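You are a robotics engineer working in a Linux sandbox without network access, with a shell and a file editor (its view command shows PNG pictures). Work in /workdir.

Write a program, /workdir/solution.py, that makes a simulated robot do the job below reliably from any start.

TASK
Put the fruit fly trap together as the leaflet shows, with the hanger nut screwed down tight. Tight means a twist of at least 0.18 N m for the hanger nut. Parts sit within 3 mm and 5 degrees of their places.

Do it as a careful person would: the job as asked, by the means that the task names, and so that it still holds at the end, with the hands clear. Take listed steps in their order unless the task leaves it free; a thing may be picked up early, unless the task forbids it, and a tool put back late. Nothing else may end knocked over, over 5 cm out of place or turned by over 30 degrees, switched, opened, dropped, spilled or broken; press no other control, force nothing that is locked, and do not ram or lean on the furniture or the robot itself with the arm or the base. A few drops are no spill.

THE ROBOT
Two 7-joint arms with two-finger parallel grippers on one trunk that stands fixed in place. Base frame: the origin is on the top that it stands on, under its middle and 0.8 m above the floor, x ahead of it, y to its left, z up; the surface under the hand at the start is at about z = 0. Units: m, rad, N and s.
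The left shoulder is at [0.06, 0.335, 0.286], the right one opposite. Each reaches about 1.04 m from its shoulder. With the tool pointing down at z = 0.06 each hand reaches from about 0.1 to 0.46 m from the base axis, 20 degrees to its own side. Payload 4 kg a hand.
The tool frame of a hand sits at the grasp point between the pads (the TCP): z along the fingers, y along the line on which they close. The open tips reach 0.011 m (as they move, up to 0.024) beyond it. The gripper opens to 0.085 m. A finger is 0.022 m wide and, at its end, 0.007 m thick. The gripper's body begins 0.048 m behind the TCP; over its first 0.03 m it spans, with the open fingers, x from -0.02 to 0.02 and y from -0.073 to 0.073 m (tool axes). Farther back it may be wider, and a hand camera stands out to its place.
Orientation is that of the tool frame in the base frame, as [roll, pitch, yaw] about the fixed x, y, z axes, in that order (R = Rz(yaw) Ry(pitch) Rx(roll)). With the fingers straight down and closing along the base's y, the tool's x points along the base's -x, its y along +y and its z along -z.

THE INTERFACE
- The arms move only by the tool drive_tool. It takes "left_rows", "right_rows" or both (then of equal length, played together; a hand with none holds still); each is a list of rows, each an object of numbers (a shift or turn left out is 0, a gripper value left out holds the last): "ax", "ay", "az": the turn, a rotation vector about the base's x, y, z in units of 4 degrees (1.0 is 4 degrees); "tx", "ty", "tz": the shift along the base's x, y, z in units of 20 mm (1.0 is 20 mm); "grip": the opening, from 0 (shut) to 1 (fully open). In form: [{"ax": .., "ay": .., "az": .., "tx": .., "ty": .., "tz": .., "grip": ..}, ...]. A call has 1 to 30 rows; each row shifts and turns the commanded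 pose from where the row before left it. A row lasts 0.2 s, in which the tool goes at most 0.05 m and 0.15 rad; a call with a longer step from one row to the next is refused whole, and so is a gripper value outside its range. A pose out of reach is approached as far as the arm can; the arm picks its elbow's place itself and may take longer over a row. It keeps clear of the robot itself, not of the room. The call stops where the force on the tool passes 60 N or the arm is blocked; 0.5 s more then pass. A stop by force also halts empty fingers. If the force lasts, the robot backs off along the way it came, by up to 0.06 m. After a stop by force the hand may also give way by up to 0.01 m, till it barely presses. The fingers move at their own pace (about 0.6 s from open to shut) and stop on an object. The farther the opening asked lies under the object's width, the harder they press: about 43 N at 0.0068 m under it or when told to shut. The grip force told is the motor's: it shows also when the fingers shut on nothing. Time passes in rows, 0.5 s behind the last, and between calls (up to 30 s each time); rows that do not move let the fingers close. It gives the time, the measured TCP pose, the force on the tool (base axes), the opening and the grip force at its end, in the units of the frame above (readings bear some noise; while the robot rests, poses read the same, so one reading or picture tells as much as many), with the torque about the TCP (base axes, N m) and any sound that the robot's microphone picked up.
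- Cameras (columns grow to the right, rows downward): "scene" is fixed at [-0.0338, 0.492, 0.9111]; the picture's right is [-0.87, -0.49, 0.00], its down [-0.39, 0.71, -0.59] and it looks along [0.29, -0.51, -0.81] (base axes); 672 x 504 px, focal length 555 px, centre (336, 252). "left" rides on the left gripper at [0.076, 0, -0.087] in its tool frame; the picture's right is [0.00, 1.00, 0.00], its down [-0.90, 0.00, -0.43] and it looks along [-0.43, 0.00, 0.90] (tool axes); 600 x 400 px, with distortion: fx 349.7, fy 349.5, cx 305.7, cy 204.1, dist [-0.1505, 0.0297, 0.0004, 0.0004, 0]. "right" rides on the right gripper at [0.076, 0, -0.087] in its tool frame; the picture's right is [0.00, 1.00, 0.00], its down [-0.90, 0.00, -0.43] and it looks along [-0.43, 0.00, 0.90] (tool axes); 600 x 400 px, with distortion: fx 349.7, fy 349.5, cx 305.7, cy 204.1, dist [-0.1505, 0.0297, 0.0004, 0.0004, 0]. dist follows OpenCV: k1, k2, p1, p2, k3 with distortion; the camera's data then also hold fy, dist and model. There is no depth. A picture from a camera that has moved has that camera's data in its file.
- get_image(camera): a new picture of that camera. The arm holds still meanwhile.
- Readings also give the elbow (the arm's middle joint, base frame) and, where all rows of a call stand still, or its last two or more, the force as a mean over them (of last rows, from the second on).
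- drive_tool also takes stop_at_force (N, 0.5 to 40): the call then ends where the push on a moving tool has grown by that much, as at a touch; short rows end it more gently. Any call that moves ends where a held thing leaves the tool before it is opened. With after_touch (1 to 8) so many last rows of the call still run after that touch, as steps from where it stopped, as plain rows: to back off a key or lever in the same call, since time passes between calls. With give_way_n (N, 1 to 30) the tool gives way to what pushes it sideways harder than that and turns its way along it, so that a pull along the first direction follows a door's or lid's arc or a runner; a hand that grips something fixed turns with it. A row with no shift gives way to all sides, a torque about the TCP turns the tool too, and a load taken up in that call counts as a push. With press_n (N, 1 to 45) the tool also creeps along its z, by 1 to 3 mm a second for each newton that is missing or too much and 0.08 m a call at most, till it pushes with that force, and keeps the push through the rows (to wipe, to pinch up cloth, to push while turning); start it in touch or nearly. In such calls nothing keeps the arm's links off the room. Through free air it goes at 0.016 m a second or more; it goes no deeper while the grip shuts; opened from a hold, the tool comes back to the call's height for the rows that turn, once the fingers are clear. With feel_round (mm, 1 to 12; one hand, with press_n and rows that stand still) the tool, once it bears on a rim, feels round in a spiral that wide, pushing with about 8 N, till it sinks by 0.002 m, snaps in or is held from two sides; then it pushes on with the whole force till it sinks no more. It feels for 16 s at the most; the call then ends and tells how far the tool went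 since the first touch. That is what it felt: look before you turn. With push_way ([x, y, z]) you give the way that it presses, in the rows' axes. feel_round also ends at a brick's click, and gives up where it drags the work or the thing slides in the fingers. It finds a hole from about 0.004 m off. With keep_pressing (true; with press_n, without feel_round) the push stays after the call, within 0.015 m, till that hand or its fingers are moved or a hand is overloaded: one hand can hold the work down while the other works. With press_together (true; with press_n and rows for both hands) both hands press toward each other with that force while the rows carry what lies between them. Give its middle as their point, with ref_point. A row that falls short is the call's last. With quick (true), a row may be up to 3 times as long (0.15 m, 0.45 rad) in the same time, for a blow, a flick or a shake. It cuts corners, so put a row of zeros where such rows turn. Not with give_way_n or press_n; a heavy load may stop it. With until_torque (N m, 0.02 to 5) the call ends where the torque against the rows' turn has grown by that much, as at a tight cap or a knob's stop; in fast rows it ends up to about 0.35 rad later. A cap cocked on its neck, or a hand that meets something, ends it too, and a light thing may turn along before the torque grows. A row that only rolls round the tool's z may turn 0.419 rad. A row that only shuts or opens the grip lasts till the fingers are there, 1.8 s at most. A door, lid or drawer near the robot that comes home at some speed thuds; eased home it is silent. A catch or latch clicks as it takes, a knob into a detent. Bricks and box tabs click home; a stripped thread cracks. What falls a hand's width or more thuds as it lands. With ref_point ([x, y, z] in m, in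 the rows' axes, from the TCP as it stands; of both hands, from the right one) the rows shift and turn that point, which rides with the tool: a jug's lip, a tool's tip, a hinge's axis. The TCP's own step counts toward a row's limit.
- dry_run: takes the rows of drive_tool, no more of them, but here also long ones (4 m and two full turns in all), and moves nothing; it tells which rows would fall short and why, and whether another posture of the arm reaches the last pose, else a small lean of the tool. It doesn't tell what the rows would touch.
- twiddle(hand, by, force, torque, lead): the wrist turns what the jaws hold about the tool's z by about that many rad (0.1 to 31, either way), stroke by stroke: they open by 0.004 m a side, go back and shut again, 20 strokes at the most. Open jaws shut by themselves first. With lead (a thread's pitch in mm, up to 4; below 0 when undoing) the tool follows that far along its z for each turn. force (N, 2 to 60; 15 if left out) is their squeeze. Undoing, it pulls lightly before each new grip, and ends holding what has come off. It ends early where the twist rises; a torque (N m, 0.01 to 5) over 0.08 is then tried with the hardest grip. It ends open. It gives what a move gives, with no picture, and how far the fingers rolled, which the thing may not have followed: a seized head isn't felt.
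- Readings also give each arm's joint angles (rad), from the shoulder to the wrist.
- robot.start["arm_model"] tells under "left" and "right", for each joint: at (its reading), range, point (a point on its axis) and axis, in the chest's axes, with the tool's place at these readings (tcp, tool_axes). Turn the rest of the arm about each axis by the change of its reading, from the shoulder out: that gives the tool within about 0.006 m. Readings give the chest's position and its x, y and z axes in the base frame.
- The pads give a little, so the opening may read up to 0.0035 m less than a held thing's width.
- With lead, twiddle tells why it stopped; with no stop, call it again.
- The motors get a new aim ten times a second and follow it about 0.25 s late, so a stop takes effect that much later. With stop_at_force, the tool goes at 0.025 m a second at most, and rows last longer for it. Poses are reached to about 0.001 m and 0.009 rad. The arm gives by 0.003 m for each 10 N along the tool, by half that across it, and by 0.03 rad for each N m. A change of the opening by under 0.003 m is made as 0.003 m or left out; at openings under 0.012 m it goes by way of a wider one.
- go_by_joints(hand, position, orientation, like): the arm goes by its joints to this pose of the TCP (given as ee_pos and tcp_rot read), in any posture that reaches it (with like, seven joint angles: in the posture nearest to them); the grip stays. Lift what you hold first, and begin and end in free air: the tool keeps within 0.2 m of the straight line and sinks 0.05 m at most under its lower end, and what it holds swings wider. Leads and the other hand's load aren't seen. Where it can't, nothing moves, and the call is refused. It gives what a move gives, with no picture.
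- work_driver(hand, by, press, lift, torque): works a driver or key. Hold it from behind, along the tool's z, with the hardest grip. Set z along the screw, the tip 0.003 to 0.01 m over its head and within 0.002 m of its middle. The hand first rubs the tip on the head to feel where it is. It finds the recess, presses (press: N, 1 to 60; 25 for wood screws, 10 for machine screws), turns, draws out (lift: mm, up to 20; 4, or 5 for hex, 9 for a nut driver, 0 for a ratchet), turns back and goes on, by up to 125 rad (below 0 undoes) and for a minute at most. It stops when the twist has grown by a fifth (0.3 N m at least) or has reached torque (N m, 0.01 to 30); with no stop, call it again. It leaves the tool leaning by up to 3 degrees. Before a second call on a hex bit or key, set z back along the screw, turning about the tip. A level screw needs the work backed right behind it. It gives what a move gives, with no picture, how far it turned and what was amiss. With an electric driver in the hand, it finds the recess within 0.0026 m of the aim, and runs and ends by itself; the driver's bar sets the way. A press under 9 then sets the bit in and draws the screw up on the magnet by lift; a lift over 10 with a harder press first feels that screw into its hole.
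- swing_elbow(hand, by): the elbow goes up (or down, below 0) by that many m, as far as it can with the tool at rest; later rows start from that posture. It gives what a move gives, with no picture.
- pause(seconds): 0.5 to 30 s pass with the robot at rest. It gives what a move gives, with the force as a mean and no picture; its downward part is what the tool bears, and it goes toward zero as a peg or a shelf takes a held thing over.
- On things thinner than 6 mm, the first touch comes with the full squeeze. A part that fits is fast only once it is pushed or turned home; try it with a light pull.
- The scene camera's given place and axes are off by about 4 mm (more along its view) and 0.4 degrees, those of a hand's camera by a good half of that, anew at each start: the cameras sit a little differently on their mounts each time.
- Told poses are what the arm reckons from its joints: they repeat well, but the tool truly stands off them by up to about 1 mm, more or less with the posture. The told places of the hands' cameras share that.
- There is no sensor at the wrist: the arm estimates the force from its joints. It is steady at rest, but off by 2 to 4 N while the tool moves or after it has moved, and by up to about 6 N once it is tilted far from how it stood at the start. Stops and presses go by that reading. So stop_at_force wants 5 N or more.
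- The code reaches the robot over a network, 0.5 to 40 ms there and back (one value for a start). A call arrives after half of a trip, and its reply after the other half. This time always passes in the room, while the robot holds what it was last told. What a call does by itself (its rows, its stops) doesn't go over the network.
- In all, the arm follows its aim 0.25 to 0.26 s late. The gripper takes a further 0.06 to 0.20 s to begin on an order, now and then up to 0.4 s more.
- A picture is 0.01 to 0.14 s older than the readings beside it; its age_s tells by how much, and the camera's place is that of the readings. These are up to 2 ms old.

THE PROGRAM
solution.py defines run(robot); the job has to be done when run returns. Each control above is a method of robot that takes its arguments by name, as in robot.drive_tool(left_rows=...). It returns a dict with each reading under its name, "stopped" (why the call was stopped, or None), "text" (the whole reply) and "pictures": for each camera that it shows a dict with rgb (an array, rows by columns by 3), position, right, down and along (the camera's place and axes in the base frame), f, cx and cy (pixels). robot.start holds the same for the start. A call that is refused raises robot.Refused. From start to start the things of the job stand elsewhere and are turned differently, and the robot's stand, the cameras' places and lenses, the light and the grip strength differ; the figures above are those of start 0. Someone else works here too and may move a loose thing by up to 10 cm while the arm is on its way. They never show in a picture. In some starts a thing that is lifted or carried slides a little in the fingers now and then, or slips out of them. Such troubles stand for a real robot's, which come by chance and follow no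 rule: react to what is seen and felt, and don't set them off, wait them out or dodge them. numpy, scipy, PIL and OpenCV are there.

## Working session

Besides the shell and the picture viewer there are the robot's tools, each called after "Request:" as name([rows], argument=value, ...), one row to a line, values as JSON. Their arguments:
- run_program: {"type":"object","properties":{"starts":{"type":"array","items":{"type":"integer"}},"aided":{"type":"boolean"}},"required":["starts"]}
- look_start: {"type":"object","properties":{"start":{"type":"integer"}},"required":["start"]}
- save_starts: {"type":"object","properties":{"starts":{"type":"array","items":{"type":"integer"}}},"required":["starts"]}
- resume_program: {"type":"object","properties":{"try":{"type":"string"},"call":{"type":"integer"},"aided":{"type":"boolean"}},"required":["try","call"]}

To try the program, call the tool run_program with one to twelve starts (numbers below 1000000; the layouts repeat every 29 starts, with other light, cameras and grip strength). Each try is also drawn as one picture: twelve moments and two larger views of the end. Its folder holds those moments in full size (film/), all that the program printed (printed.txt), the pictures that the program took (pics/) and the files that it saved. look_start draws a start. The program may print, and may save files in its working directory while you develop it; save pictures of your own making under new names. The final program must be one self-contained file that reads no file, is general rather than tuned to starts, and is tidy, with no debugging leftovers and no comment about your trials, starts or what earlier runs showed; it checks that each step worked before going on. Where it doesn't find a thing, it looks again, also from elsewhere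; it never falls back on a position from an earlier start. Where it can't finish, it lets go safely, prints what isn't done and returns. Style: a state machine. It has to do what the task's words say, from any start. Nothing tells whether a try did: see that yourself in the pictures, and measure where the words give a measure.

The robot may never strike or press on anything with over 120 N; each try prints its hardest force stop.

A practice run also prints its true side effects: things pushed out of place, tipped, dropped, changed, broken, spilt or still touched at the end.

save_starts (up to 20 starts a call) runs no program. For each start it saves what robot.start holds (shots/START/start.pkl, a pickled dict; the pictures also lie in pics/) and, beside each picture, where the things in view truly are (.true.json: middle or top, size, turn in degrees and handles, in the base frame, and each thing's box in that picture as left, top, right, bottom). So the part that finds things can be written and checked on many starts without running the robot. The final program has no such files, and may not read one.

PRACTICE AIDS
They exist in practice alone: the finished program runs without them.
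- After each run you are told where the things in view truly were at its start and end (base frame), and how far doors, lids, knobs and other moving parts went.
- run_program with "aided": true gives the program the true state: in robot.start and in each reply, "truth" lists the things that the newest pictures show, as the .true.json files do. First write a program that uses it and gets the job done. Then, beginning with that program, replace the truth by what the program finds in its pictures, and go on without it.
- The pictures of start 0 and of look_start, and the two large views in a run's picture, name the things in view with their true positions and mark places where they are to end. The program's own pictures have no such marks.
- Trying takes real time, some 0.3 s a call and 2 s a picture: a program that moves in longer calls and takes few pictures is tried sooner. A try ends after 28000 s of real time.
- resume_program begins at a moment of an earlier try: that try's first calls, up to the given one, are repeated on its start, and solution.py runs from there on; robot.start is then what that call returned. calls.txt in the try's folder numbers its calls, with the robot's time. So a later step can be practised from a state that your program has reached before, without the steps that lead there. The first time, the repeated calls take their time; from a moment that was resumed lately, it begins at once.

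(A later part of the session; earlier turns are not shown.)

```bash
cd /workdir && cat src/c_vision.py src/d_find.py
```

```text
# ---------------------------------------------------------------- seeing

# A finger as boxes: half thickness, from and to outward of its pad, from and to behind its tip.
FINGER_BOXES = np.array([(12, -0.5, 9.5, 45, -1.5), (12, 0, 16, 45, 10), (15, 0, 25, 62, 37), (12, 15, 38, 90, 45),
                         (12, 30, 58, 95, 52), (21, -1, 22, 95, 52)]) * MM


def told_camera(picture):
    return Pose(np.array(picture["position"]), np.column_stack([picture[k] for k in ("right", "down", "along")]))


class Sight:
    """What a hand's camera takes in from one place, with its own fingers in the way."""

    def __init__(self, picture, camera, hand, opening):
        self.picture, self.camera, self.hand, self.opening = picture, camera, hand, opening
        self.focal = np.array([picture["f"], picture.get("fy", picture["f"])])
        self.centre = np.array([picture["cx"], picture["cy"]]) - 0.5
        self.lens = np.array(picture.get("dist", np.zeros(5)), float)
        self.size = np.array(picture["rgb"].shape[1::-1])
        self.hidden = np.zeros(self.size[::-1], np.uint8)

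    def without(self, things):
        """The same sight, less the parts of the picture that these (shape, pose) pairs cover."""
        rest = copy.copy(self)
        rest.hidden = self.hidden.copy()
        for shape, pose in things:
            pixels = self.project(pose.place(shape.ring_points)).astype(np.int32)
            for section in np.unique(shape.ring_section[shape.ring_material != MATERIALS.index("clear")]):
                hull = cv2.convexHull(pixels[shape.ring_section == section])
                cv2.fillConvexPoly(rest.hidden, hull, 1)
                cv2.polylines(rest.hidden, [hull], True, 1, 8)
        return rest

    def project(self, points):
        seen = (points - self.camera.p) @ self.camera.R
        x, y = np.moveaxis(seen[..., :2] / np.maximum(seen[..., 2:], 0.01), -1, 0)
        k1, k2, p1, p2, k3 = self.lens
        r2 = np.minimum(x * x + y * y, 2.0)
        gain = 1 + r2 * (k1 + r2 * (k2 + r2 * k3))
        bent = [x * gain + 2 * p1 * x * y + p2 * (r2 + 2 * x * x), y * gain + p1 * (r2 + 2 * y * y) + 2 * p2 * x * y]
        return np.stack(bent, -1) * self.focal + self.centre

    def shows(self, points):
        """Which points lie in the picture and not behind a finger."""
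        pixels = self.project(points)
        seen = ((pixels > 4) & (pixels < self.size - 5)).all(-1) & (sample(self.hidden, pixels) == 0)
        eye, ends = (self.camera.p - self.hand.p) @ self.hand.R, (points - self.hand.p) @ self.hand.R
        half, tip = self.opening / 2, fingertip(self.opening)
        for side in (-1, 1):
            for thick, inner, outer, back, front in FINGER_BOXES:
                box = np.array([(-thick, side * (half + inner), tip - back), (thick, side * (half + outer), tip - front)])
                with np.errstate(divide="ignore", invalid="ignore"):
                    a, b = ((corner - eye) / (ends - eye) for corner in box)
                seen &= np.minimum(a, b).max(-1) > np.minimum(np.maximum(a, b).min(-1), 1.05)
        return seen

    def edges_of(self, shape, pose):
        """The shape's visible edge points, their normals in the picture and the tints across them."""
        outline = shape.outline((self.camera.p - pose.p) @ pose.R)
        points = pose.place(outline.points)
        seen = self.shows(points)
        along = unit(self.project(points + 1e-4 * outline.tangents @ pose.R.T) - self.project(points))
        return outline.points[seen], (along[:, ::-1] * (-1, 1))[seen], outline.tints[seen]


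class View(Sight):
    """A sight with its picture."""

    def __init__(self, picture, camera, hand, opening):
        super().__init__(picture, camera, hand, opening)
        rgb = picture["rgb"].astype(np.float32)
        cast = np.median((rgb[::4, ::4] + 1) / (rgb[::4, ::4].mean(2, keepdims=True) + 1), axis=(0, 1))
        self.smooth = cv2.GaussianBlur(rgb / np.clip(cast, 0.9, 1.1), (0, 0), 0.7)
        self.lifted = 20 * np.sqrt(self.smooth + 5)
        self.tones = np.log(cv2.GaussianBlur(self.smooth, (0, 0), 2) + 10)

    def contrast(self, pixels, normals, tints, reach):
        """The expected kind of colour step across each edge point, in grey levels."""
        a, b = (sample(self.lifted, pixels + s * reach * normals) for s in (-1, 1))
        step = b - a
        plain = 0.6 * np.linalg.norm(step, axis=-1)
        return np.where(tints.any(-1), np.maximum((step * tints).sum(-1), 0), plain)


def sample(image, pixels):
    grid = pixels.reshape(-1, pixels.shape[-2], 2).astype(np.float32)
    values = cv2.remap(image, grid, None, cv2.INTER_LINEAR, borderMode=cv2.BORDER_REPLICATE)
    return values.reshape(pixels.shape[:-1] + image.shape[2:])


def strength(contrast):
    return contrast ** 2 / (contrast ** 2 + 7.0 ** 2)


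def nearest_edges(view, pixels, normals, tints, spread):
    """Along each normal, the distance to the likeliest edge and that edge's strength."""
    offsets = np.arange(-2.5 * spread - 1, 2.5 * spread + 1.01, 0.5)
    line = pixels[:, None] + offsets[:, None] * normals[:, None]
    sideways = (normals[:, ::-1] * (-1, 1))[:, None]
    profile = sum(view.contrast(line + s * sideways, normals[:, None], tints[:, None], 0.9) for s in (-1, 0, 1)) / 3
    before, here, after = profile[:, :-2], profile[:, 1:-1], profile[:, 2:]
    merit = np.sqrt(here) * ((here >= before) & (here > after)) * np.exp(-0.5 * (offsets[1:-1] / spread) ** 2)
    best = np.arange(len(pixels)), merit.argmax(1)
    fraction = 0.25 * (before - after)[best] / np.minimum((before - 2 * here + after)[best], -1e-6)
    return offsets[1:-1][best[1]] + np.clip(fraction, -0.25, 0.25), strength(here[best]) * (merit[best] > 0)


# support: the share of the outline that has an edge under it.  evidence: also grows with the
# outline's length.  mount: how the camera sits off its told place, where that was left free.
Fit = namedtuple("Fit", "pose support evidence mount", defaults=(None,))
NOTHING = Fit(None, 0.0, -np.inf)


def fit(views, shape, pose, slack, frame=np.eye(3), spreads=(4, 3, 2, 1.5, 1, 1)):
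    """Moves the pose till the outline lies on the pictures' edges.

    slack gives how far it may be off: three shifts (m) and three turns (degrees) in `frame`,
    and after them, to calibrate the camera, the same for its mount.
    """
    scale = np.reshape(slack, (-1, 2, 3)) * [[1], [math.pi / 180]]
    count, pivot = scale.size, pose.at(shape.height / 2)

    def moved(change):
        (shift, spin), *mount = scale * change.reshape(scale.shape)
        spin = turn(frame @ spin)
        return (Pose(pivot + frame @ shift + spin @ (pose.p - pivot), spin @ pose.R),
                *(Pose(shift, turn(spin)) for shift, spin in mount))

    def apparent(view, poses, mounts=None):
        return poses if mounts is None else view.camera @ (view.camera @ mounts).inverse() @ poses

    change = np.zeros(count)
    for spread in spreads:
        found = []
        trials = [stacked(poses) for poses in zip(*map(moved, change + 0.01 * np.eye(count + 1, count, -1)))]
        for view in views:
            poses = apparent(view, *trials)
            points, normals, tints = view.edges_of(shape, poses.pick(0))
            if len(points):
                pixels = view.project(poses.place(points))
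                slopes = ((pixels[1:] - pixels[0]) * normals).sum(-1).T / 0.01
                found.append(np.column_stack([*nearest_edges(view, pixels[0], normals, tints, spread),
                                              np.where(tints.any(1), 1.0, 0.5), slopes]))
        if sum(map(len, found)) < 15:
            return NOTHING._replace(pose=pose)
        found = np.vstack(found)
        (offsets, strengths, worth), slopes = found[:, :3].T, found[:, 3:]
        step = np.zeros(count)
        for _ in range(4):
            agree = strengths * worth / (1 + ((offsets - slopes @ step) / (0.6 * spread)) ** 2) ** 2
            weighted = slopes.T * agree * 300 * len(views) / worth.sum() / spread
            step = np.linalg.solve(weighted @ slopes + np.eye(count), weighted @ offsets - change)
        change += step
    backed = strengths * np.exp(-0.5 * (offsets - slopes @ step) ** 2)
    best, *mount = moved(change)
    return Fit(best, np.average(backed, weights=worth), worth @ (backed - 0.3), *mount)


# ---------------------------------------------------------------- finding

CELL = 0.0015


def shift_grid(across, step, axes=np.eye(3)[:2]):
    line = np.arange(-math.ceil(across / step), math.ceil(across / step) + 1) * step
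    return np.stack(np.meshgrid(line, line), -1).reshape(-1, 2) @ axes


def scan(views, shape, pose, across, axes=np.eye(3)[:2]):
    """The best of the places near this pose, the turn left as it is."""
    pixel = min(np.linalg.norm(pose.p - view.camera.p) / view.focal[0] for view in views)
    shifts, supports = shift_grid(across, 2.2 * pixel, axes), []
    for view in views:
        points, normals, tints = view.edges_of(shape, pose)
        if len(points) >= 15:
            thinned = slice(None, None, len(points) // 200 + 1)
            pixels = view.project(pose.place(points[thinned]) + shifts[:, None])
            contrast = view.contrast(pixels, normals[thinned], tints[thinned], 1.5)
            supports.append(np.average(strength(contrast / 2), 1, np.where(tints[thinned].any(1), 1.0, 0.5)))
    if not supports:
        return NOTHING._replace(pose=pose)
    support = np.mean(supports, 0)
    return Fit(pose.shifted(shifts[support.argmax()]), support.max(), 0.0)


def ring_kernel(inner, outer):
    reach = math.ceil(outer / CELL)
    x, y = np.mgrid[-reach:reach + 1, -reach:reach + 1] * CELL
    ring = (np.hypot(x, y) >= inner) & (np.hypot(x, y) <= outer)
    return (ring / ring.sum()).astype(np.float32), np.arctan2(y, x).astype(np.float32)


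def cue_map(rgb, seen, cue):
    """How much each cell of a picture from straight above looks like the middle of a part."""
    grey = rgb.mean(2)
    if cue.kind == "rings":
        dx, dy = (cv2.Sobel(grey, cv2.CV_32F, *order, scale=0.25) for order in ((0, 1), (1, 0)))
        edge, way = strength(np.hypot(dx, dy)) * seen, 2 * np.arctan2(dy, dx)
        ring, bearing = ring_kernel(cue.inner, cue.outer)
        return 2 * sum(cv2.filter2D(edge * wave(way), -1, ring * wave(2 * bearing)) for wave in (np.cos, np.sin))
    if cue.kind == "haze":
        green = np.log((rgb[..., 1] + 10) / (rgb[..., 0] + 10))
        green = np.clip((green - np.median(green[seen > 0.5]) if (seen > 0.5).any() else 0 * green) / 0.04, -0.5, 1) * seen
        inside, round_it = (cv2.filter2D(green, -1, ring_kernel(*radii)[0]) for radii in ((0, cue.inner), (0.8 * cue.outer, cue.outer)))
        return inside - round_it
    if cue.kind == "dark":
        level = np.log(grey + 10)
        disc = (ring_kernel(0, 1.5 * cue.outer)[0] > 0).astype(np.uint8)
        likely = np.clip(cv2.morphologyEx(level, cv2.MORPH_BLACKHAT, disc) / 0.7, 0, 1.3)
    else:
        chroma = rgb - grey[..., None]
        hue = unit(chroma) @ unit(np.array(TINTS[cue.kind]) - np.mean(TINTS[cue.kind]))
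        likely = np.clip((hue - 0.75) / 0.15, 0, 1) * np.clip(np.linalg.norm(chroma, axis=2) / (grey + 30) / 0.12 - 0.5, 0, 1)
    return cv2.GaussianBlur((likely * seen).astype(np.float32), (0, 0), 0.5 * cue.outer / CELL)


def likely_places(views, cue, bench, low, high):
    """A few places between these corners where the cue is strongest."""
    xs, ys = (np.arange(a - 0.04, b + 0.04, CELL) for a, b in zip(low, high))
    cells = np.stack(np.meshgrid(xs, ys, [BOARD_TOP + cue.level], indexing="ij"), -1)[:, :, 0]
    seen = [cv2.resize(view.shows(cells[::3, ::3]).astype(np.float32), cells.shape[1::-1]) for view in views]
    heat = sum(cue_map(sample(view.smooth, view.project(cells)), mask, cue) for view, mask in zip(views, seen))
    heat /= np.maximum(cv2.GaussianBlur(sum(seen), (0, 0), 0.5 * cue.outer / CELL), 1)
    peaks = (heat == cv2.dilate(heat, np.ones((15, 15)))) & (heat > 0.2)
    peaks &= ((cells[..., :2] > low) & (cells[..., :2] < high)).all(-1)
    peaks[peaks] = bench.may_hold(cells[peaks])
    order = np.argsort(-heat[peaks])[:4]
    return cells[peaks][order[heat[peaks][order] > 0.5 * heat[peaks].max(initial=0)]]


def resting(shape, axes, xy, level):
    """The pose in which a shape with these axes rests on the level, its middle over xy."""
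    middle = axes[:, 2] * shape.height / 2
    return Pose(np.r_[xy[:2] - middle[:2], level - (shape.ring_points @ axes[2]).min()], axes)


def settled(axes):
    """These axes, turned the short way till the z axis stands upright or lies level."""
    tilt = math.acos(np.clip(axes[2, 2], -1, 1))
    return turn(unit(np.cross(UP, axes[:, 2])) * (round(tilt / (math.pi / 2)) * math.pi / 2 - tilt)) @ axes


def landed(shape, pose, level=BOARD_TOP):
    """The pose on its foot or flank that a shape takes from this one."""
    return resting(shape, settled(pose.R), pose.at(shape.height / 2), level)


def resting_axes(part, tilt):
    """The ways in which a part may lie about at this tilt."""
    ends = 180 if part.two_ended and tilt == 90 else 360
    bearings = range(0, ends, 15 if tilt == 90 else 30 if tilt > 90 else 45) if tilt % 180 else (0,)
    spins = range(30, 181, 60 if tilt else 30) if part.shape.eye else (0,)
    return [euler("ZYZ", bearing, tilt, spin) for bearing in bearings for spin in spins]


def measure(views, part, pose, bench):
    """Fits a part freely, and again on its foot or flank where it may well rest like that."""
    spin = 20 if part.shape.eye else 0.01
    tilt = 8 if len(part.tilts) > 1 else 0.3
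    free = fit(views, part.shape, pose, (0.004, 0.004, 0.004, tilt, tilt, spin), pose.R)
    rest = 90 * round(free.pose.tilt() / 90)
    if abs(rest - free.pose.tilt()) > 20:
        return free
    foot = free.pose.place(part.shape.ring_points)[:, 2].min()
    level = min(bench.levels(free.pose.at(part.shape.height / 2)), key=lambda level: abs(level - foot))
    rested = landed(part.shape, free.pose, level)
    if rest == 90:
        frame = np.column_stack([rested.R[:, 2], np.cross(UP, rested.R[:, 2]), UP])
        flat = fit(views, part.shape, rested, (0.004, 0.004, 0.0003, spin, 0.1, 8), frame)
    else:
        flat = fit(views, part.shape, rested, (0.004, 0.004, 0.0003, 0.01, 0.01, spin))
    return flat if flat.support > 0.8 * free.support else free


def veiled(view, shape, pose):
    """The share of a clear shape's silhouette along which the picture is a little greener inside, and not much darker."""
    hull = cv2.convexHull(view.project(pose.place(shape.ring_points)).astype(np.int32))
    rim = np.argwhere(cv2.polylines(np.zeros_like(view.hidden), [hull], True, 1) > view.hidden)[:, ::-1]
    if len(rim) < 50:
        return 0.0
    middle = view.project(pose.at(shape.height / 2))
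    inside, outside = (sample(view.tones, middle + scale * (rim - middle)) for scale in (0.88, 1.1))
    step = inside - outside
    return np.mean((step[:, 1] - step[:, 0] > 0.005) & (step.mean(1) > -0.2))


def ribbed(view, shape, pose):
    """How strongly the flank that faces the camera is striped along the axis, from -1 (smooth) to 1 (knurled)."""
    eye = unit((view.camera.p - pose.p) @ pose.R)
    if abs(eye[2]) > 0.93:
        return 0.0
    angles = math.atan2(eye[1], eye[0]) + np.radians(np.arange(-60, 61, 2.5))
    flank = shape.radius * np.c_[np.cos(angles), np.sin(angles), 0 * angles] + np.linspace(3, 13, 9)[:, None, None] * MM * UP
    shades = np.log(sample(view.picture["rgb"], view.project(pose.place(flank))).mean((0, 2)) + 10)[None]
    ripple = np.median(np.abs(shades - cv2.GaussianBlur(shades, (0, 0), 2.5)))
    return np.clip(np.log((ripple + 0.002) / 0.017), -1, 1)


def judged(views, part, found):
    """Weighs in the surface where edges alone deceive: those of the lying sleeve are faint, and shadows resemble the nut."""
    if part is NUT:
        gain = 0.09 * max(ribbed(view, part.shape, found.pose) for view in views)
    elif part is SLEEVE and abs(found.pose.tilt() - 90) < 45:
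        gain = 0.6 * (np.mean([veiled(view, part.shape, found.pose) for view in views]) - 0.55)
    else:
        return found
    return found._replace(support=found.support + gain)


def examine(views, part, place, bench, starts=None):
    """The best account of the part at about this place: however it may lie, or starting from these poses."""
    shape = part.shape
    views = [view for view in views if view.shows(place + shift_grid(shape.radius, 0.005)).mean() > 0.4]
    if not views:
        return NOTHING

    def scanned(axes, level):
        pose, ray = resting(shape, axes, place, level), place - np.mean([view.camera.p for view in views], 0)
        slip = ray * (pose.at(min(place[2] - BOARD_TOP, shape.height))[2] - place[2]) / ray[2]
        return judged(views, part, scan(views, shape, pose.shifted(slip * (1, 1, 0)), 0.014))

    def likeliest(tilt, level):
        tried = sorted((scanned(axes, level) for axes in resting_axes(part, tilt)), key=lambda found: -found.support)
        return [found.pose for found in tried[:2 + len(tried) // 10]]

    def best_from(poses, worth, *fits):
        fits = [*fits, *(judged(views, part, measure(views, part, pose, bench)) for pose in poses)]
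        return max((found for found in fits if bench.may_bear(shape, found.pose)), default=NOTHING,
                   key=lambda found: getattr(found, worth) * (1.1 if abs(wrapped(4 * found.pose.tilt())) < 4 else 1))

    starts = starts or [pose for tilt in part.tilts for level in bench.levels(place) for pose in likeliest(tilt, level)]
    best = best_from(starts, "support")
    if best is NOTHING:
        return best
    alike = [best.pose @ Pose(np.zeros(3), euler("z", spin)) for spin in (range(0, 180, 30) if shape.eye else (0,))]
    best = best_from(alike + [shape.reversed(pose) for pose in alike if 20 < pose.tilt() < 160], "evidence" if shape.eye else "support", best)
    points = best.pose.place(shape.ring_points)
    share = max(view.shows(points).mean() for view in views)
    doubts = (len(views) == 1) + (points.mean(0)[0] > bench.back(points.mean(0)) - 0.008)
    return best._replace(support=best.support * min(share / 0.7, 1) * 0.85 ** doubts)


def search(views, part, bench, last=None):
    """The best account of the part anywhere, or near the pose in which it was last; the same pose counts for more."""
    low, high = (last.p[:2] - 0.13, last.p[:2] + 0.13) if last else bench.extent()
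    fits = [examine(views, part, place, bench) for cue in part.cues if views
            for place in likely_places(views, cue, bench, low, high)]
    if last:
        half = part.shape.height / 2
        fits = [found._replace(support=found.support / 0.75) if np.linalg.norm(found.pose.at(half) - last.at(half)) < 0.006 else found
                for found in [*fits, examine(views, part, last.at(half), bench, [last])] if found.pose]
    return max(fits, key=lambda found: found.support, default=NOTHING)


def in_the_hand(view, shape, pose):
    """The best account of a held part that may have slid or pivoted between the pads since it was in this pose."""
    hand = view.hand
    pivoted = [hand @ Pose(np.zeros(3), euler("y", angle)) @ hand.inverse() @ pose for angle in (0, -4, 4, -8, 8, -13, 13)]
    slid = [scan([view], shape, start.shifted(-by * MM * UP), 0.004, hand.R.T[::2]).pose for start in pivoted for by in (-6, 0, 5, 10)]

    def merit(found):
        moved = np.linalg.norm(found.pose.at(0.8 * shape.height) - pose.at(0.8 * shape.height))
        turned = np.linalg.norm(turn_between(pose.R, found.pose.R))
        return found.support * (1 - 15 * moved - 0.03 * turned / shape.radius)

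    return max((fit([view], shape, start, (0.0015, 0.0007, 0.0015, 0.5, 3.0, 0.5), hand.R) for start in pivoted + slid), key=merit)


def in_place(part, pose, trap):
    return np.abs(pose.p - trap.at(part.seat)).max() < 0.003 and pose.tilt() < 4


def on_the_rod(views, part, trap):
    """The best account of the part on its seat, stuck above it or cocked, the seat given the benefit of the doubt."""
    shape = part.shape
    slack = (0.0007, 0.0007, 0.0015, 0.6, 0.6, 15 if shape.eye else 0.01)
    fits = [fit(views, shape, Pose(trap.at(part.seat + lift), euler("z", spin)), slack)
            for lift in (0, 0.006, 0.012) for spin in (range(0, 180, 30) if shape.eye else (0,))]
    for tilt in (8, 15, 24) if part is SLEEVE else ():
        for spin in SPINS[::3]:
            cocked = resting(shape, spin @ euler("y", tilt), trap.p, trap.p[2] + part.seat - tilt * 0.4 * MM)
            fits.append(fit(views, shape, scan(views, shape, cocked, 0.01).pose, (0.003, 0.003, 0.003, 4, 4, 0.01), cocked.R))
    return max(fits, key=lambda found: found.support * (1.15 if in_place(part, found.pose, trap) else 1))


def board_middle(views, guess):
    """Where the board's outline, dark against the bench, fits best near this guess."""
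    middle, shifts = np.r_[guess[:2], BOARD_TOP], np.arange(-0.11, 0.11, 0.002)
    for axis in (0, 1):
        across, along = np.eye(3)[axis], np.eye(3)[1 - axis]
        lines = middle + np.linspace(-0.9, 0.9, 40)[:, None] * BOARD_HALF[1 - axis] * along + shifts[:, None, None] * across
        score = np.zeros(len(shifts))
        for view in views:
            for side in (-1, 1):
                inner, outer = (lines + side * (BOARD_HALF[axis] + gap) * across for gap in (-0.004, 0.004))
                dark, light = (np.log(sample(view.smooth, view.project(line)).mean(-1) + 10) for line in (inner, outer))
                score += (np.clip(light - dark, 0, 0.4) * view.shows(inner) * view.shows(outer)).sum(1)
        middle += across * np.average(shifts, weights=score >= 0.9 * score.max())
    return middle[:2]
```

```bash
cd /workdir && cat src/e_arm.py src/f_bench.py
```

```text
# ---------------------------------------------------------------- the arms

class Trouble(Exception):
    """A step did not come off."""


class Chain:
    """One arm's kinematics, worked out for many postures at once."""

    def __init__(self, model, chest):
        self.rest, self.limits = np.array(model["at"]), np.array(model["range"])
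        self.points, self.axes = np.array(model["point"]) + chest, unit(np.array(model["axis"]))
        self.tool = Pose(np.array(model["tcp"]) + chest, np.array(model["tool_axes"]).T)
        self.shoulder = np.r_[self.points[0, :2], self.points[1, 2]]
        self.upper, self.fore = (np.linalg.norm(self.points[i + 2] - self.points[i]) for i in (1, 3))
        self.hand = (self.tool.p - self.points[5]) @ self.tool.R[:, 2]
        self.sense = np.sign(self.axes[0, 2])

    def forward(self, joints):
        """The tool's poses, and the joints' points and axes."""
        frame, points, axes = Pose(np.zeros(3), np.eye(3)), [], []
        for point, axis, angle in zip(self.points, self.axes, (joints - self.rest).T):
            spin = turn(angle[:, None] * axis)
            frame = frame @ Pose(point - spin @ point, spin)
            points.append(frame.p + frame.R @ point)
            axes.append(frame.R @ axis)
        return frame @ self.tool, np.stack(points, 1), np.stack(axes, 1)

    def _guess(self, goals):
        """Postures with the elbow straight up over the line from shoulder to wrist."""
        span = goals.at(-self.hand) - self.shoulder
        length = np.clip(np.linalg.norm(span, axis=1), 0.25, self.upper + self.fore - 0.01)
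        bearing = np.arctan2(span[:, 1], span[:, 0])
        raised = np.arccos((self.upper ** 2 + length ** 2 - self.fore ** 2) / (2 * self.upper * length))
        joints = np.zeros((len(span), 7))
        joints[:, 0] = self.sense * bearing
        joints[:, 1] = np.arccos(unit(span)[:, 2]) - raised
        joints[:, 3] = np.arccos((length ** 2 - self.upper ** 2 - self.fore ** 2) / (2 * self.upper * self.fore))
        joints[:, 5] = 0.7
        heading = np.arctan2(goals.R[:, 0, 1], -goals.R[:, 1, 1])
        joints[:, 6] = self.sense * np.radians(wrapped(np.degrees(heading - bearing)))
        return joints

    def solve(self, goals, guess=None):
        """Postures for these tool poses, and the strain of each (inf where out of reach)."""
        joints = self._guess(goals) if guess is None else guess.copy()
        middle, half = self.limits.mean(1), np.diff(self.limits).ravel() / 2
        for iteration in range(36):
            tool, points, axes = self.forward(joints)
            miss = np.c_[goals.p - tool.p, 0.3 * turn_between(tool.R, goals.R)]
            columns = np.concatenate([np.cross(axes, tool.p[:, None] - points), 0.3 * axes], 2)
            rows = np.swapaxes(columns, 1, 2)
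            wish = -0.3 * ((joints - middle) / half) ** 7
            wish[:, :3] += 0.6 * np.cross(axes[:, :3], points[:, 3:4] - points[:, :3])[..., 2]
            wish *= iteration < 26
            left = miss[..., None] - rows @ wish[..., None]
            step = wish + (columns @ np.linalg.solve(rows @ columns + 2e-4 * np.eye(6), left))[..., 0]
            step *= np.minimum(1, 0.4 / np.abs(step).max(1, keepdims=True).clip(1e-9))
            joints = np.clip(joints + step, self.limits[:, 0] + 0.08, self.limits[:, 1] - 0.08)
        strain = (((joints - middle) / (0.92 * half)) ** 10).sum(1) + 10 * np.maximum(0.45 - points[:, 3, 2], 0)
        strain += 1.5 * np.exp(-(joints[:, 5] / 0.4) ** 2)
        strain += 150 * np.maximum(0.19 - np.linalg.norm(points[:, 5, :2] - self.shoulder[:2] * (1, -1), axis=1), 0)
        return joints, np.where(np.linalg.norm(miss, axis=1) < 0.002, strain, np.inf)


class Arm:
    """One arm with its gripper and camera. `aim` is the pose last ordered, `pose` the one measured."""

    TRAVEL_HEIGHT = 0.265

    def __init__(self, robot, name):
        self.robot, self.name = robot, name
        self.chain = Chain(robot.start["arm_model"][name], np.array(robot.start["chest position"]))
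        self._read(robot.start)
        self.aim, self.mount_error = self.pose, Pose(np.zeros(3), np.eye(3))
        self.picture = robot.start["pictures"][name]
        self.mount = self.pose.inverse() @ told_camera(self.picture)
        self.side = np.sign(self.chain.shoulder[1])
        self.parking = Pose(np.array([0.1, 0.6 * self.side, 0.38]), hand_axes(0, 0))

    @property
    def parked(self):
        return np.linalg.norm(self.pose.p - self.parking.p) < 0.01

    def _read(self, reply):
        told = {key[len(self.name) + 1:]: value for key, value in reply.items() if key.startswith(self.name + "_")}
        self.pose = Pose(np.array(told["ee_pos"]), Rotation.from_euler("xyz", told["tcp_rot"]).as_matrix())
        self.joints, self.opening = np.array(told["joint angles"]), told["opening"]
        self.force, self.torque = np.array(told["contact_force"]), np.array(told["torque"])

    def drive(self, rows, **options):
        """Plays rows; tells why they were stopped, or None."""
        for first in range(0, len(rows), 30):
            reply = self.robot.drive_tool(**{self.name + "_rows": rows[first:first + 30]}, **options)
            self._read(reply)
            if reply["stopped"] or "press_n" in options:
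                self.aim = self.pose
            if reply["stopped"]:
                return reply["stopped"]
        return None

    def slide(self, *goals, step=0.04, **options):
        """Goes through the poses in straight lines, as far as it gets; tells why it was stopped, or None."""
        rows = []
        for goal in goals:
            shift, spin = goal.p - self.aim.p, turn_between(self.aim.R, goal.R)
            count = max(math.ceil(max(np.linalg.norm(shift) / step, np.linalg.norm(spin) / 0.13)), 1)
            rows += [row(shift / count, spin / count)] * count
            self.aim = goal
        stopped = self.drive(rows + [{}], **options)
        if not self.pose.near(self.aim, 0.003, 0.03):
            self.aim = self.pose
        return stopped

    def head_for(self, *goals, **options):
        """As slide, where nothing may get in the way."""
        stopped = self.slide(*goals, **options)
        if stopped:
            raise Trouble(f"the {self.name} arm was stopped: {stopped}")

    def reach(self, *goals, **options):
        """As head_for, where it has to get all the way."""
        self.head_for(*goals, **options)
        self.confirm(goals[-1])

    def confirm(self, goal, distance=0.005, angle=0.05):
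        if not self.pose.near(goal, distance, angle):
            raise Trouble(f"the {self.name} arm fell short of its goal")

    def creep(self, goal, step=0.005, force=6):
        """Goes slowly toward the pose till it is stopped twice at the same place; tells whether it was."""
        stops = []
        while self.slide(goal, step=step, stop_at_force=force):
            if len(stops) == 2 or any(self.pose.near(stop, 0.003, 0.1) for stop in stops):
                return True
            stops.append(self.pose)
        self.confirm(goal)
        return False

    def lower(self, distance, step=0.005):
        return self.creep(self.aim.shifted(-distance * UP), step)

    def twist(self, degrees, press, **options):
        """Turns clockwise about the vertical while pressing down; tells why it was stopped, or None."""
        count = math.ceil(degrees / 10)
        return self.drive([row(np.zeros(3), -math.radians(degrees / count) * UP)] * count + [{}], press_n=press, **options)

    def high(self, pose):
        return pose.shifted(np.maximum(self.TRAVEL_HEIGHT - pose.p[..., 2:], 0) * UP)

    def rise(self):
        if self.aim.p[2] < self.TRAVEL_HEIGHT - 0.005:
            self.head_for(self.high(self.aim), step=0.025)

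    def swing(self, goal, posture):
        """Goes by the joints into this posture, or by rows that turn the hand the same way round."""
        start = self.aim
        try:
            reply = self.robot.go_by_joints(hand=self.name, position=goal.p.tolist(), like=posture.tolist(),
                                            orientation=Rotation.from_matrix(goal.R).as_euler("xyz").tolist())
        except self.robot.Refused:
            share = np.linspace(0, 1, 9)[1:-1, None]
            swept = self.chain.forward(self.joints + share * (posture - self.joints))[0].R
            self.head_for(*map(Pose, start.p + share * (goal.p - start.p), swept), goal)
        else:
            self._read(reply)
            self.aim = goal if np.linalg.norm(self.pose.p - goal.p) < 0.003 else self.pose
            if reply["stopped"]:
                self.slide(self.pose.shifted(0.04 * unit(start.p - self.pose.p)), step=0.02)
                raise Trouble(f"the {self.name} arm was stopped: {reply['stopped']}")
        self.confirm(goal, 0.03, 0.2)

    def grip(self, opening):
        self.drive([{"grip": opening / OPEN}])

    def holds(self, grip):
        return -0.0035 < self.opening - grip.width < 0.0025

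    def look(self):
        picture = self.robot.get_image(camera=self.name)["pictures"][self.name]
        return View(picture, told_camera(picture) @ self.mount_error, self.pose, self.opening)

    def would_see(self, hand, points):
        """The share of these points that the camera would show with the open hand in this pose."""
        return Sight(self.picture, hand @ self.mount, hand, OPEN).shows(points).mean()

    def facing(self, target, height, axes, pixel):
        """The hand's pose at this height that puts the target at this place in the picture (in focal lengths)."""
        ray, start = axes @ self.mount.R @ np.r_[pixel, 1], target - axes @ self.mount.p
        return Pose(start + ray * (height - start[..., 2:]) / ray[..., 2:], axes)


def row(shift, spin):
    values = np.r_[shift / 0.02, np.degrees(spin) / 4]
    return dict(zip(("tx", "ty", "tz", "ax", "ay", "az"), values.tolist()))


# ---------------------------------------------------------------- the work place

# Upright keep-out cylinders as (x, y, radius, bottom, top): the robot's own posts in the base frame,
# and what stands round the board (grow bag, plant, scoop, sack), from the board's middle.
POSTS = np.array([(0.06, 0.335, 0.056, 0, 0.4), (0.06, -0.335, 0.056, 0, 0.4), (0, 0, 0.07, 0, 1.0)])
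ROUND_BOARD = np.array([(-0.156, 0.581, 0.162, 0, 0.02), (-0.156, 0.581, 0.167, 0.03, 0.1), (-0.156, 0.581, 0.172, 0.1, 0.25),
                        (0.265, 0.566, 0.18, 0, 0.55),
                        (-0.012, -0.442, 0.042, 0, 0.043), (0.012, -0.455, 0.042, 0, 0.043), (0.04, -0.47, 0.042, 0, 0.043),
                        (0.085, -0.494, 0.025, 0, 0.043), (0.125, -0.515, 0.028, 0, 0.043),
                        (0.22, -0.28, 0.09, 0, 0.15), (0.37, -0.23, 0.2, 0, 0.22), (0.45, -0.25, 0.17, 0, 0.48)])


def hand_balls(opening):
    """Balls (x, y, z, radius) that fill the gripper, its camera and the wrist."""
    half, tip = opening / 2, fingertip(opening)
    pairs = [(x, half + 0.0035, tip - 0.0035, 0.0035) for x in (-0.0075, 0.0075)]
    pairs += [(x, half + 0.005, tip - 0.02, 0.006) for x in (-0.006, 0.006)]
    pairs += [(0, half + 0.013, tip - 0.042, 0.015), (0, half / 2 + 0.036, -0.05, 0.02), (0, 0.025, -0.075, 0.025),
              (0.081, 0.008, -0.097, 0.024), (0.055, 0.025, -0.155, 0.025)]
    singles = [(0, 0, -0.115, 0.04), (0.05, 0, -0.115, 0.02)] + [(0, 0, z, 0.056) for z in (-0.16, -0.21, -0.26, -0.31)]
    return np.array(pairs + [(x, -y, z, r) for x, y, z, r in pairs] + singles)


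def columns_round(shape, pose):
    """Upright cylinders that enclose a posed shape."""
    points = pose.place(shape.bulk)
    found = []
    for top in np.unique(np.ceil(points[:, 2] / 0.004)) * 0.004:
        layer = points[points[:, 2] > top - 0.004, :2]
        middle = (layer.min(0) + layer.max(0)) / 2
        found.append((*middle, max(np.linalg.norm(layer - middle, axis=1).max(), 0.004), 0, top))
    return np.array(found)


class Bench:
    """The board, and the room that the things on and round it leave for a hand."""

    def __init__(self):
        self.board = np.array([0.26, 0.08])
        self.things, self.decoys = {}, []

    def trap(self):
        return self.things[BASE.name][1]

    def on_rod(self, pose):
        return np.linalg.norm((pose.at(0.02) - self.trap().p)[:2]) < 0.015

    def others(self, part):
        return [thing for name, thing in self.things.items() if name != part.name]

    def extent(self):
        """The corners of the area in which parts are looked for."""
        return np.array([0.02, self.board[1] - 0.52]), self.board + (BOARD_HALF[0] + 0.03, 0.52)

    def lookouts(self, side):
        """Spots to look at that cover one side of that area: two on the board, and two before it."""
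        return self.board + np.array([(-0.03, 0.14), (-0.03, 0.33), (-0.14, 0.27), (-0.14, 0.05)]) * (1, side)

    def fixtures(self):
        return np.vstack([POSTS, ROUND_BOARD + np.r_[self.board, 0, 0, 0]])

    def back(self, places):
        """The x at which the leaflet, the pouch or the sack begins behind each of these places."""
        return self.board[0] + BOARD_HALF[0] + np.clip(self.board[1] - 0.125 - places[..., 1], 0, 0.03)

    def may_hold(self, places, radius=0.0):
        """Which of these places have room beside the fixtures and before the leaflet, and are not known to deceive."""
        feet = self.fixtures()[self.fixtures()[:, 3] == 0, :3]
        barred = np.vstack([feet + (0, 0, radius), *self.decoys])
        clear = (np.linalg.norm(places[:, None, :2] - barred[:, :2], axis=-1) > barred[:, 2]).all(1)
        return clear & (places[:, 0] < self.back(places) + 0.005)

    def may_bear(self, shape, pose):
        """Whether a shape could be in this pose: not in a fixture, and not sunk into the board or the bench."""
        points = pose.place(shape.bulk)
        return (self.may_hold(pose.at(shape.height / 2)[None], 0.6 * shape.radius)[0]
                and (self.level(points, -0.007) - points[:, 2]).max() < 0.006)

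    def level(self, xy, margin=0.0):
        """The height of what bears a thing here, the board taken as wider by the margin."""
        return np.where((np.abs(xy[..., :2] - self.board) < BOARD_HALF + margin).all(-1), BOARD_TOP, 0.0)

    def levels(self, xy):
        """The heights of what may bear a thing that is about here."""
        return {float(self.level(xy, margin)) for margin in (-0.005, 0.015)}

    def columns(self, without):
        loose = [columns_round(*thing) for name, thing in self.things.items() if name not in without]
        return np.vstack([self.fixtures(), *loose])

    def room(self, centres, radii, without=()):
        """The least gap between each set of balls and the things, the board and bench aside."""
        columns = self.columns(without)
        columns = columns[columns[:, 4] > (centres[..., 2] - radii).min() - 0.08]
        aside = np.linalg.norm(centres[..., None, :2] - columns[:, :2], axis=-1) - columns[:, 2]
        beyond = np.maximum(centres[..., None, 2] - columns[:, 4], columns[:, 3] - centres[..., None, 2])
        gaps = np.hypot(np.maximum(aside, 0), np.maximum(beyond, 0)).min(-1)
        leaflet = self.back(centres) + np.maximum(0.7 * centres[..., 2] - 0.016, 0.008)
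        return (np.minimum(gaps, 0.82 * (leaflet - centres[..., 0])) - radii).min(-1)

    def headroom(self, centres, radii):
        """The least gap between each set of balls and the board or the bench."""
        aside = np.linalg.norm(np.maximum(np.abs(centres[..., :2] - self.board) - BOARD_HALF, 0), axis=-1)
        over_board = np.hypot(aside, np.maximum(centres[..., 2] - BOARD_TOP, 0))
        return (np.minimum(over_board, centres[..., 2]) - radii).min(-1)

    def cost(self, arm, hands, openings, without=(), ways=()):
        """How awkward each pose of the hand is; inf where it or the poses on its way up do not fit or cannot be reached."""
        balls = np.unique(np.vstack([hand_balls(opening) for opening in openings]), axis=0)
        room = np.min([self.room(poses.place(balls[:, :3]), balls[:, 3], without) for poses in (hands, *ways)], 0)
        fits = (room > 0.002) & (self.headroom(hands.place(balls[:, :3]), balls[:, 3]) > 0.001)
        cost = np.where(fits, 60 * np.maximum(0.025 - room, 0), np.inf)
        if fits.any():
            low, joints = hands.pick(fits), None
            rise = arm.high((hands, *ways)[-1].pick(fits)).p - low.p
            shares = {0.0: 0.5, 0.4: 0.3, 1.0: 0.2} if rise.max() > 0.01 else {0.0: 1.0}
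            for share, weight in shares.items():
                joints, strain = arm.chain.solve(low.shifted(share * rise), joints)
                cost[fits] += weight * strain
        return cost
```

```bash
cd /workdir && cat src/g_plan.py
```

```text
# ---------------------------------------------------------------- choosing poses

# Places in the picture (in focal lengths) where the trap shows past the fingers and their load,
# and the pairs of them that lie far enough apart to tell its distance.
CLEAR_PIXELS = np.array([(-0.45, 0.0), (-0.3, -0.22), (0.0, -0.3), (0.3, -0.22), (0.45, 0.0)])
PIXEL_PAIRS = np.array([(0, 4), (0, 3), (1, 4), (1, 3), (0, 2), (2, 4)])
# How far across the pads, and how far up, a grip may be off its place where room is short.
GIVES = np.array([(0, 0), (0, 2), (5, 0), (-5, 0)]) * MM

# An arm and a pose of its hand; where a part is concerned, the grip and the part's pose in the hand.
Choice = namedtuple("Choice", "cost arm hand grip held", defaults=(None,) * 4)
NO_WAY = Choice(np.inf)


def cheapest(choices):
    return min(choices, key=lambda choice: choice.cost, default=NO_WAY)


def poised(hands):
    """From where the hand goes in along its fingers, and to where it draws back."""
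    return hands.shifted(-0.055 * hands.R[..., 2])


def hovering(hands):
    """Where it waits over that."""
    return hands.shifted(0.1 * UP - 0.055 * hands.R[..., 2] * (1, 1, 0))


def grip_frames(grip, spins):
    """The hand's poses in the part's frame, for these turns about the part's axis."""
    axes = np.array([hand_axes(spin, grip.lean) for spin in spins]) @ euler("z", grip.roll)
    point = grip.height * UP + grip.aside * axes[..., 1]
    return Pose(point - (fingertip(grip.width) - grip.depth) * axes[..., 2], axes)


class Planner:
    """Weighs arms, grips and headings by reach and clearance, and shuns those that have failed."""

    def __init__(self, arms, bench):
        self.arms, self.bench, self.failures = arms, bench, []

    def weigh(self, arm, hands, grip=None, without=(), ways=()):
        """The cost of each of these poses; staying with the same arm, on its side and turned as it is counts for it."""
        cost = self.bench.cost(arm, hands, (grip.width, grip.opening) if grip else (OPEN,), without, ways)
        cost += 0.3 * arm.parked + 2 * np.maximum(-arm.side * hands.p[:, 1] - 0.1, 0)
        cost += 0.15 * np.linalg.norm(turn_between(arm.aim.R, hands.R), axis=1)
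        for failed in self.failures:
            if failed.arm is arm:
                cost += 3 * hands.near(failed.hand, 0.04, 0.5)
        return cost

    def best(self, arm, hands, grip=None, without=(), ways=(), extra=0.0):
        cost = self.weigh(arm, hands, grip, without, ways) + extra
        return Choice(cost.min(), arm, hands.pick(cost.argmin()), grip)

    def waypoints(self, arm, over, end):
        """Poses, with their postures, by which the hand might go round what is in its way to this pose and posture."""
        chain, shares = arm.chain, np.linspace(0, 1, 5)[:, None]
        postures = arm.joints + shares * (end - arm.joints)
        swept, straight = chain.forward(postures)[0], arm.aim.p + shares * (over.p - arm.aim.p)
        tucked = chain.shoulder[:2] + 0.24 * unit((swept.p - chain.shoulder)[:, :2])
        central = [np.tile((x, y * arm.side), (len(shares), 1)) for x in (0.26, 0.34) for y in (0.0, 0.15, 0.3)]
        poses = stacked([Pose(np.r_[place, height + rise], axes) for places in (swept.p[:, :2], straight[:, :2], tucked, *central)
                         for place, height, axes in zip(places, straight[:, 2], swept.R) for rise in (0, 0.05, 0.1)])
        postures, strains = chain.solve(poses, np.resize(postures.repeat(3, 0), (len(poses.p), 7)))
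        return poses.pick(strains < np.inf), postures[strains < np.inf]

    def route(self, arm, goal, over, load):
        """Stations (pose, posture) to a place over the goal, with the swings between them clear of everything."""
        chain = arm.chain
        end = chain.solve(stacked([over]), chain.solve(stacked([goal]))[0])[0]
        balls = np.vstack([hand_balls(arm.opening), np.c_[load, np.zeros(len(load))]])

        def swings(starts, ends):
            """The room that each swing leaves, and what its length counts against that."""
            joints = np.linspace(*np.broadcast_arrays(starts, ends), 14)
            centres = chain.forward(joints.reshape(-1, 7))[0].place(balls[:, :3])
            over_rod = (centres[..., 2] - balls[:, 3]).min(1) - BOARD_TOP - BASE.shape.height
            room = np.minimum(self.bench.room(centres, balls[:, 3]), over_rod).reshape(joints.shape[:-1]).min(0)
            return np.array([np.minimum(room, 0.025), 0.003 + 0.002 * np.abs(joints[-1] - joints[0]).max(-1)])

        poses, postures = self.waypoints(arm, over, end[0])
        outward, inward = swings(arm.joints, postures), swings(postures, end)
        firsts, lasts = (np.argsort(length - room)[:20] for room, length in (outward, inward))
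        across = swings(postures[firsts, None], postures[lasts])
        ways = {(): swings(arm.joints, end).T}
        ways.update({(i,): [outward[:, i], inward[:, i]] for i in range(len(postures))})
        ways.update({(i, j): [outward[:, i], across[:, a, b], inward[:, j]] for a, i in enumerate(firsts) for b, j in enumerate(lasts)})
        way = max(ways, key=lambda way: np.min(ways[way], 0)[0] - np.sum(ways[way], 0)[1])
        if np.min(ways[way], 0)[0] < min(0, swings(arm.joints, arm.joints[None])[0, 0]) - 0.008:
            raise Trouble(f"the {arm.name} hand has no clear way")
        return [(poses.pick(i), postures[i]) for i in way] + [(over, end[0])]

    def vantage(self, arm, target, height, lean, headings=HEADINGS):
        """A pose at this height from which the camera has the target before it."""
        hands = arm.facing(target, height, np.array([hand_axes(heading, lean) for heading in headings]), (0.0, -0.1))
        return self.best(arm, hands, extra=30 * np.maximum(0.12 - hands.p[:, 0], 0))

    def close_ups(self, arm, hover, points):
        """Up to two poses round this one, well apart, from which the camera has all the points in view."""
        shifts = np.vstack([np.zeros(3), 0.05 * SPINS[::3, :, 0] + 0.02 * UP, 0.09 * SPINS[::3, :, 0] + 0.03 * UP])
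        hands = Pose(hover.p + shifts, np.array([hover.R] * len(shifts)))
        cost = self.bench.cost(arm, hands, (OPEN,)) + 10 * np.linalg.norm(shifts, axis=1)
        cost += [10 * (1 - arm.would_see(hand, points)) for hand in map(Pose, *hands)]
        first = cost.argmin()
        second = np.where(np.linalg.norm(shifts - shifts[first], axis=1) > 0.045, cost, np.inf)
        return [hands.pick(costs.argmin()) for costs in (cost, second) if costs.min() < np.inf]

    def viewing(self, arm, axes):
        """For each of these turns of the hand, the cost and the places of the best two looks at the trap."""
        hands = [arm.facing(self.bench.trap().at(0.06), arm.TRAVEL_HEIGHT, axes, pixel) for pixel in CLEAR_PIXELS]
        costs = np.array([self.bench.cost(arm, poses, (OPEN,)) for poses in hands])[PIXEL_PAIRS].mean(1) / 2
        costs += 0.1 * np.arange(len(PIXEL_PAIRS))[:, None]
        return costs.min(0), stacked(hands).p[PIXEL_PAIRS[costs.argmin(0)], np.arange(len(axes))[:, None]]

    def at_rod(self, arm, part, grip, held):
        """The hand's pose with the part on its seat."""
        hands = Pose(self.bench.trap().at(part.seat + part.short), SPINS) @ held.inverse()
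        return self.best(arm, hands, grip, (BASE.name, part.name), extra=self.viewing(arm, hands.R)[0])._replace(held=held)

    def grasp(self, arm, part, pose, grip):
        """The best way to put this grip on the part, with the hand about level."""
        spins = np.arange(0, 360, 7.5) + math.degrees(math.atan2(pose.R[2, 1], pose.R[2, 0])) if pose.tilt() > 2 else HEADINGS
        hands = pose @ grip_frames(grip, (0, 180) if part.shape.eye and grip in part.grips else spins)
        usable = np.flatnonzero((np.abs(hands.R[:, 2, grip.level]) < 0.4) & (hands.R[:, 2, 2] < 0))
        if not len(usable):
            return NO_WAY
        index, give = (grid.ravel() for grid in np.meshgrid(usable, range(1 if grip in part.grips else len(GIVES))))
        hands, (aside, up) = hands.pick(index), GIVES[give].T
        hands = hands.shifted(aside[:, None] * hands.R[:, :, 0] + up[:, None] * UP)
        without = (part.name, BASE.name) if self.bench.on_rod(pose) and grip in part.grips else (part.name,)
        extra = 4 * np.abs(hands.R[:, 2, grip.level]) + 1.5 * (give > 0)
        choice = self.best(arm, hands, grip, without, (poised(hands), hovering(hands)), extra)
        return choice._replace(held=choice.hand.inverse() @ pose)

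    def pickup(self, part, pose, like=NO_WAY):
        """The best grasp: one that leads straight onto the rod, else one to set the part down anew.

        With `like`, only the arm and the grip of that choice are weighed.
        """
        ends = [pose] + [part.shape.reversed(pose)] * part.two_ended
        best = NO_WAY
        arms, options = ([like.arm], [like.grip]) if like.grip else (self.arms, part.grips + part.handling)
        for grip in options:
            detour = 0 if grip in part.grips else 4 if -40 < grip.lean < 70 else 8
            for arm, end in ((arm, end) for arm in arms for end in ends if detour < best.cost):
                choice = self.grasp(arm, part, end, grip)
                if choice.cost < best.cost:
                    onward = detour or self.at_rod(arm, part, grip, choice.held).cost
                    best = cheapest([best, choice._replace(cost=choice.cost + (onward if onward < np.inf else 4))])
        return best

    def toppling(self, part, pose):
        """Where the shut fingers press on an overturned disc, so that it can be taken afterwards."""
        shape, middle, options = part.shape, pose.at(part.shape.height / 2), []
        level = self.bench.level(middle)
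        for spin in SPINS[::2]:
            rim = ((pose.place(shape.ring_points) - middle) @ spin[:, 0]).max()
            place = np.r_[middle[:2], level + 0.005 + fingertip(0.0)] + (rim - 0.009) * spin[:, 0]
            hands = stacked([Pose(place, spin @ hand_axes(heading, 0)) for heading in (90, 270)])
            onward = self.pickup(part, resting(shape, spin @ euler("y", -145), middle + 0.008 * spin[:, 0], level)).cost
            options += [self.best(arm, hands, FINGERTIPS, (part.name,), extra=onward) for arm in self.arms]
        return cheapest(options)

    def free_spots(self, part):
        """Some places on the board with room for the part, well apart from each other."""
        spots = self.bench.board + shift_grid(0.3, 0.025, np.eye(2))
        spots = spots[(np.abs(spots - self.bench.board) < BOARD_HALF - part.shape.radius - 0.02).all(1)]
        centres = np.c_[spots, np.full(len(spots), BOARD_TOP)][:, None]
        room = self.bench.room(centres, part.shape.radius, (part.name,))
        chosen = []
        for index in np.argsort(0.1 * np.abs(spots[:, 1]) - np.minimum(room, 0.07)):
            if room[index] > 0.015 and all(np.linalg.norm(spots[index] - other) > 0.07 for other in chosen):
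                chosen.append(spots[index])
        return chosen[:5]

    def set_down(self, arm, part, grip, held):
        """Where and how to set the part down so that it is handier afterwards: upright, tipped to fall upright, or lying."""
        options, spots = [], self.free_spots(part)
        tips = (0, 20, -20, 35, -35) + (50, -50) * (part in DISCS)
        for change, tip in [(0, tip) for tip in tips] + [(90, 0), (-90, 0)]:
            axes = settled(hand_axes(0, grip.lean + change) @ euler("z", grip.roll) @ held.R)
            lying = axes[2, 2] < 0.5
            if not spots or axes[2, 2] < -0.5 or (lying and (tip or 90 not in part.tilts)):
                continue
            turns = SPINS @ euler("y", tip) @ axes
            hands = stacked([resting(part.shape, turned, spot, BOARD_TOP) for spot in spots for turned in turns]) @ held.inverse()
            costs = self.weigh(arm, hands, grip, (part.name,), (poised(hands), hovering(hands)))
            costs += 3 * lying + abs(tip) / 8 + np.linalg.norm((hands.p - arm.pose.p)[:, :2], axis=1)
            for group in np.arange(len(costs)).reshape(len(spots) * (4 if lying else 1), -1):
                best = group[costs[group].argmin()]
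                options += [Choice(costs[best], arm, hands.pick(best), grip)] * bool(costs[best] < np.inf)
        options.sort(key=lambda choice: choice.cost)
        return cheapest(choice._replace(cost=choice.cost + self.pickup(part, landed(part.shape, choice.hand @ held)).cost)
                        for choice in options[:6])
```

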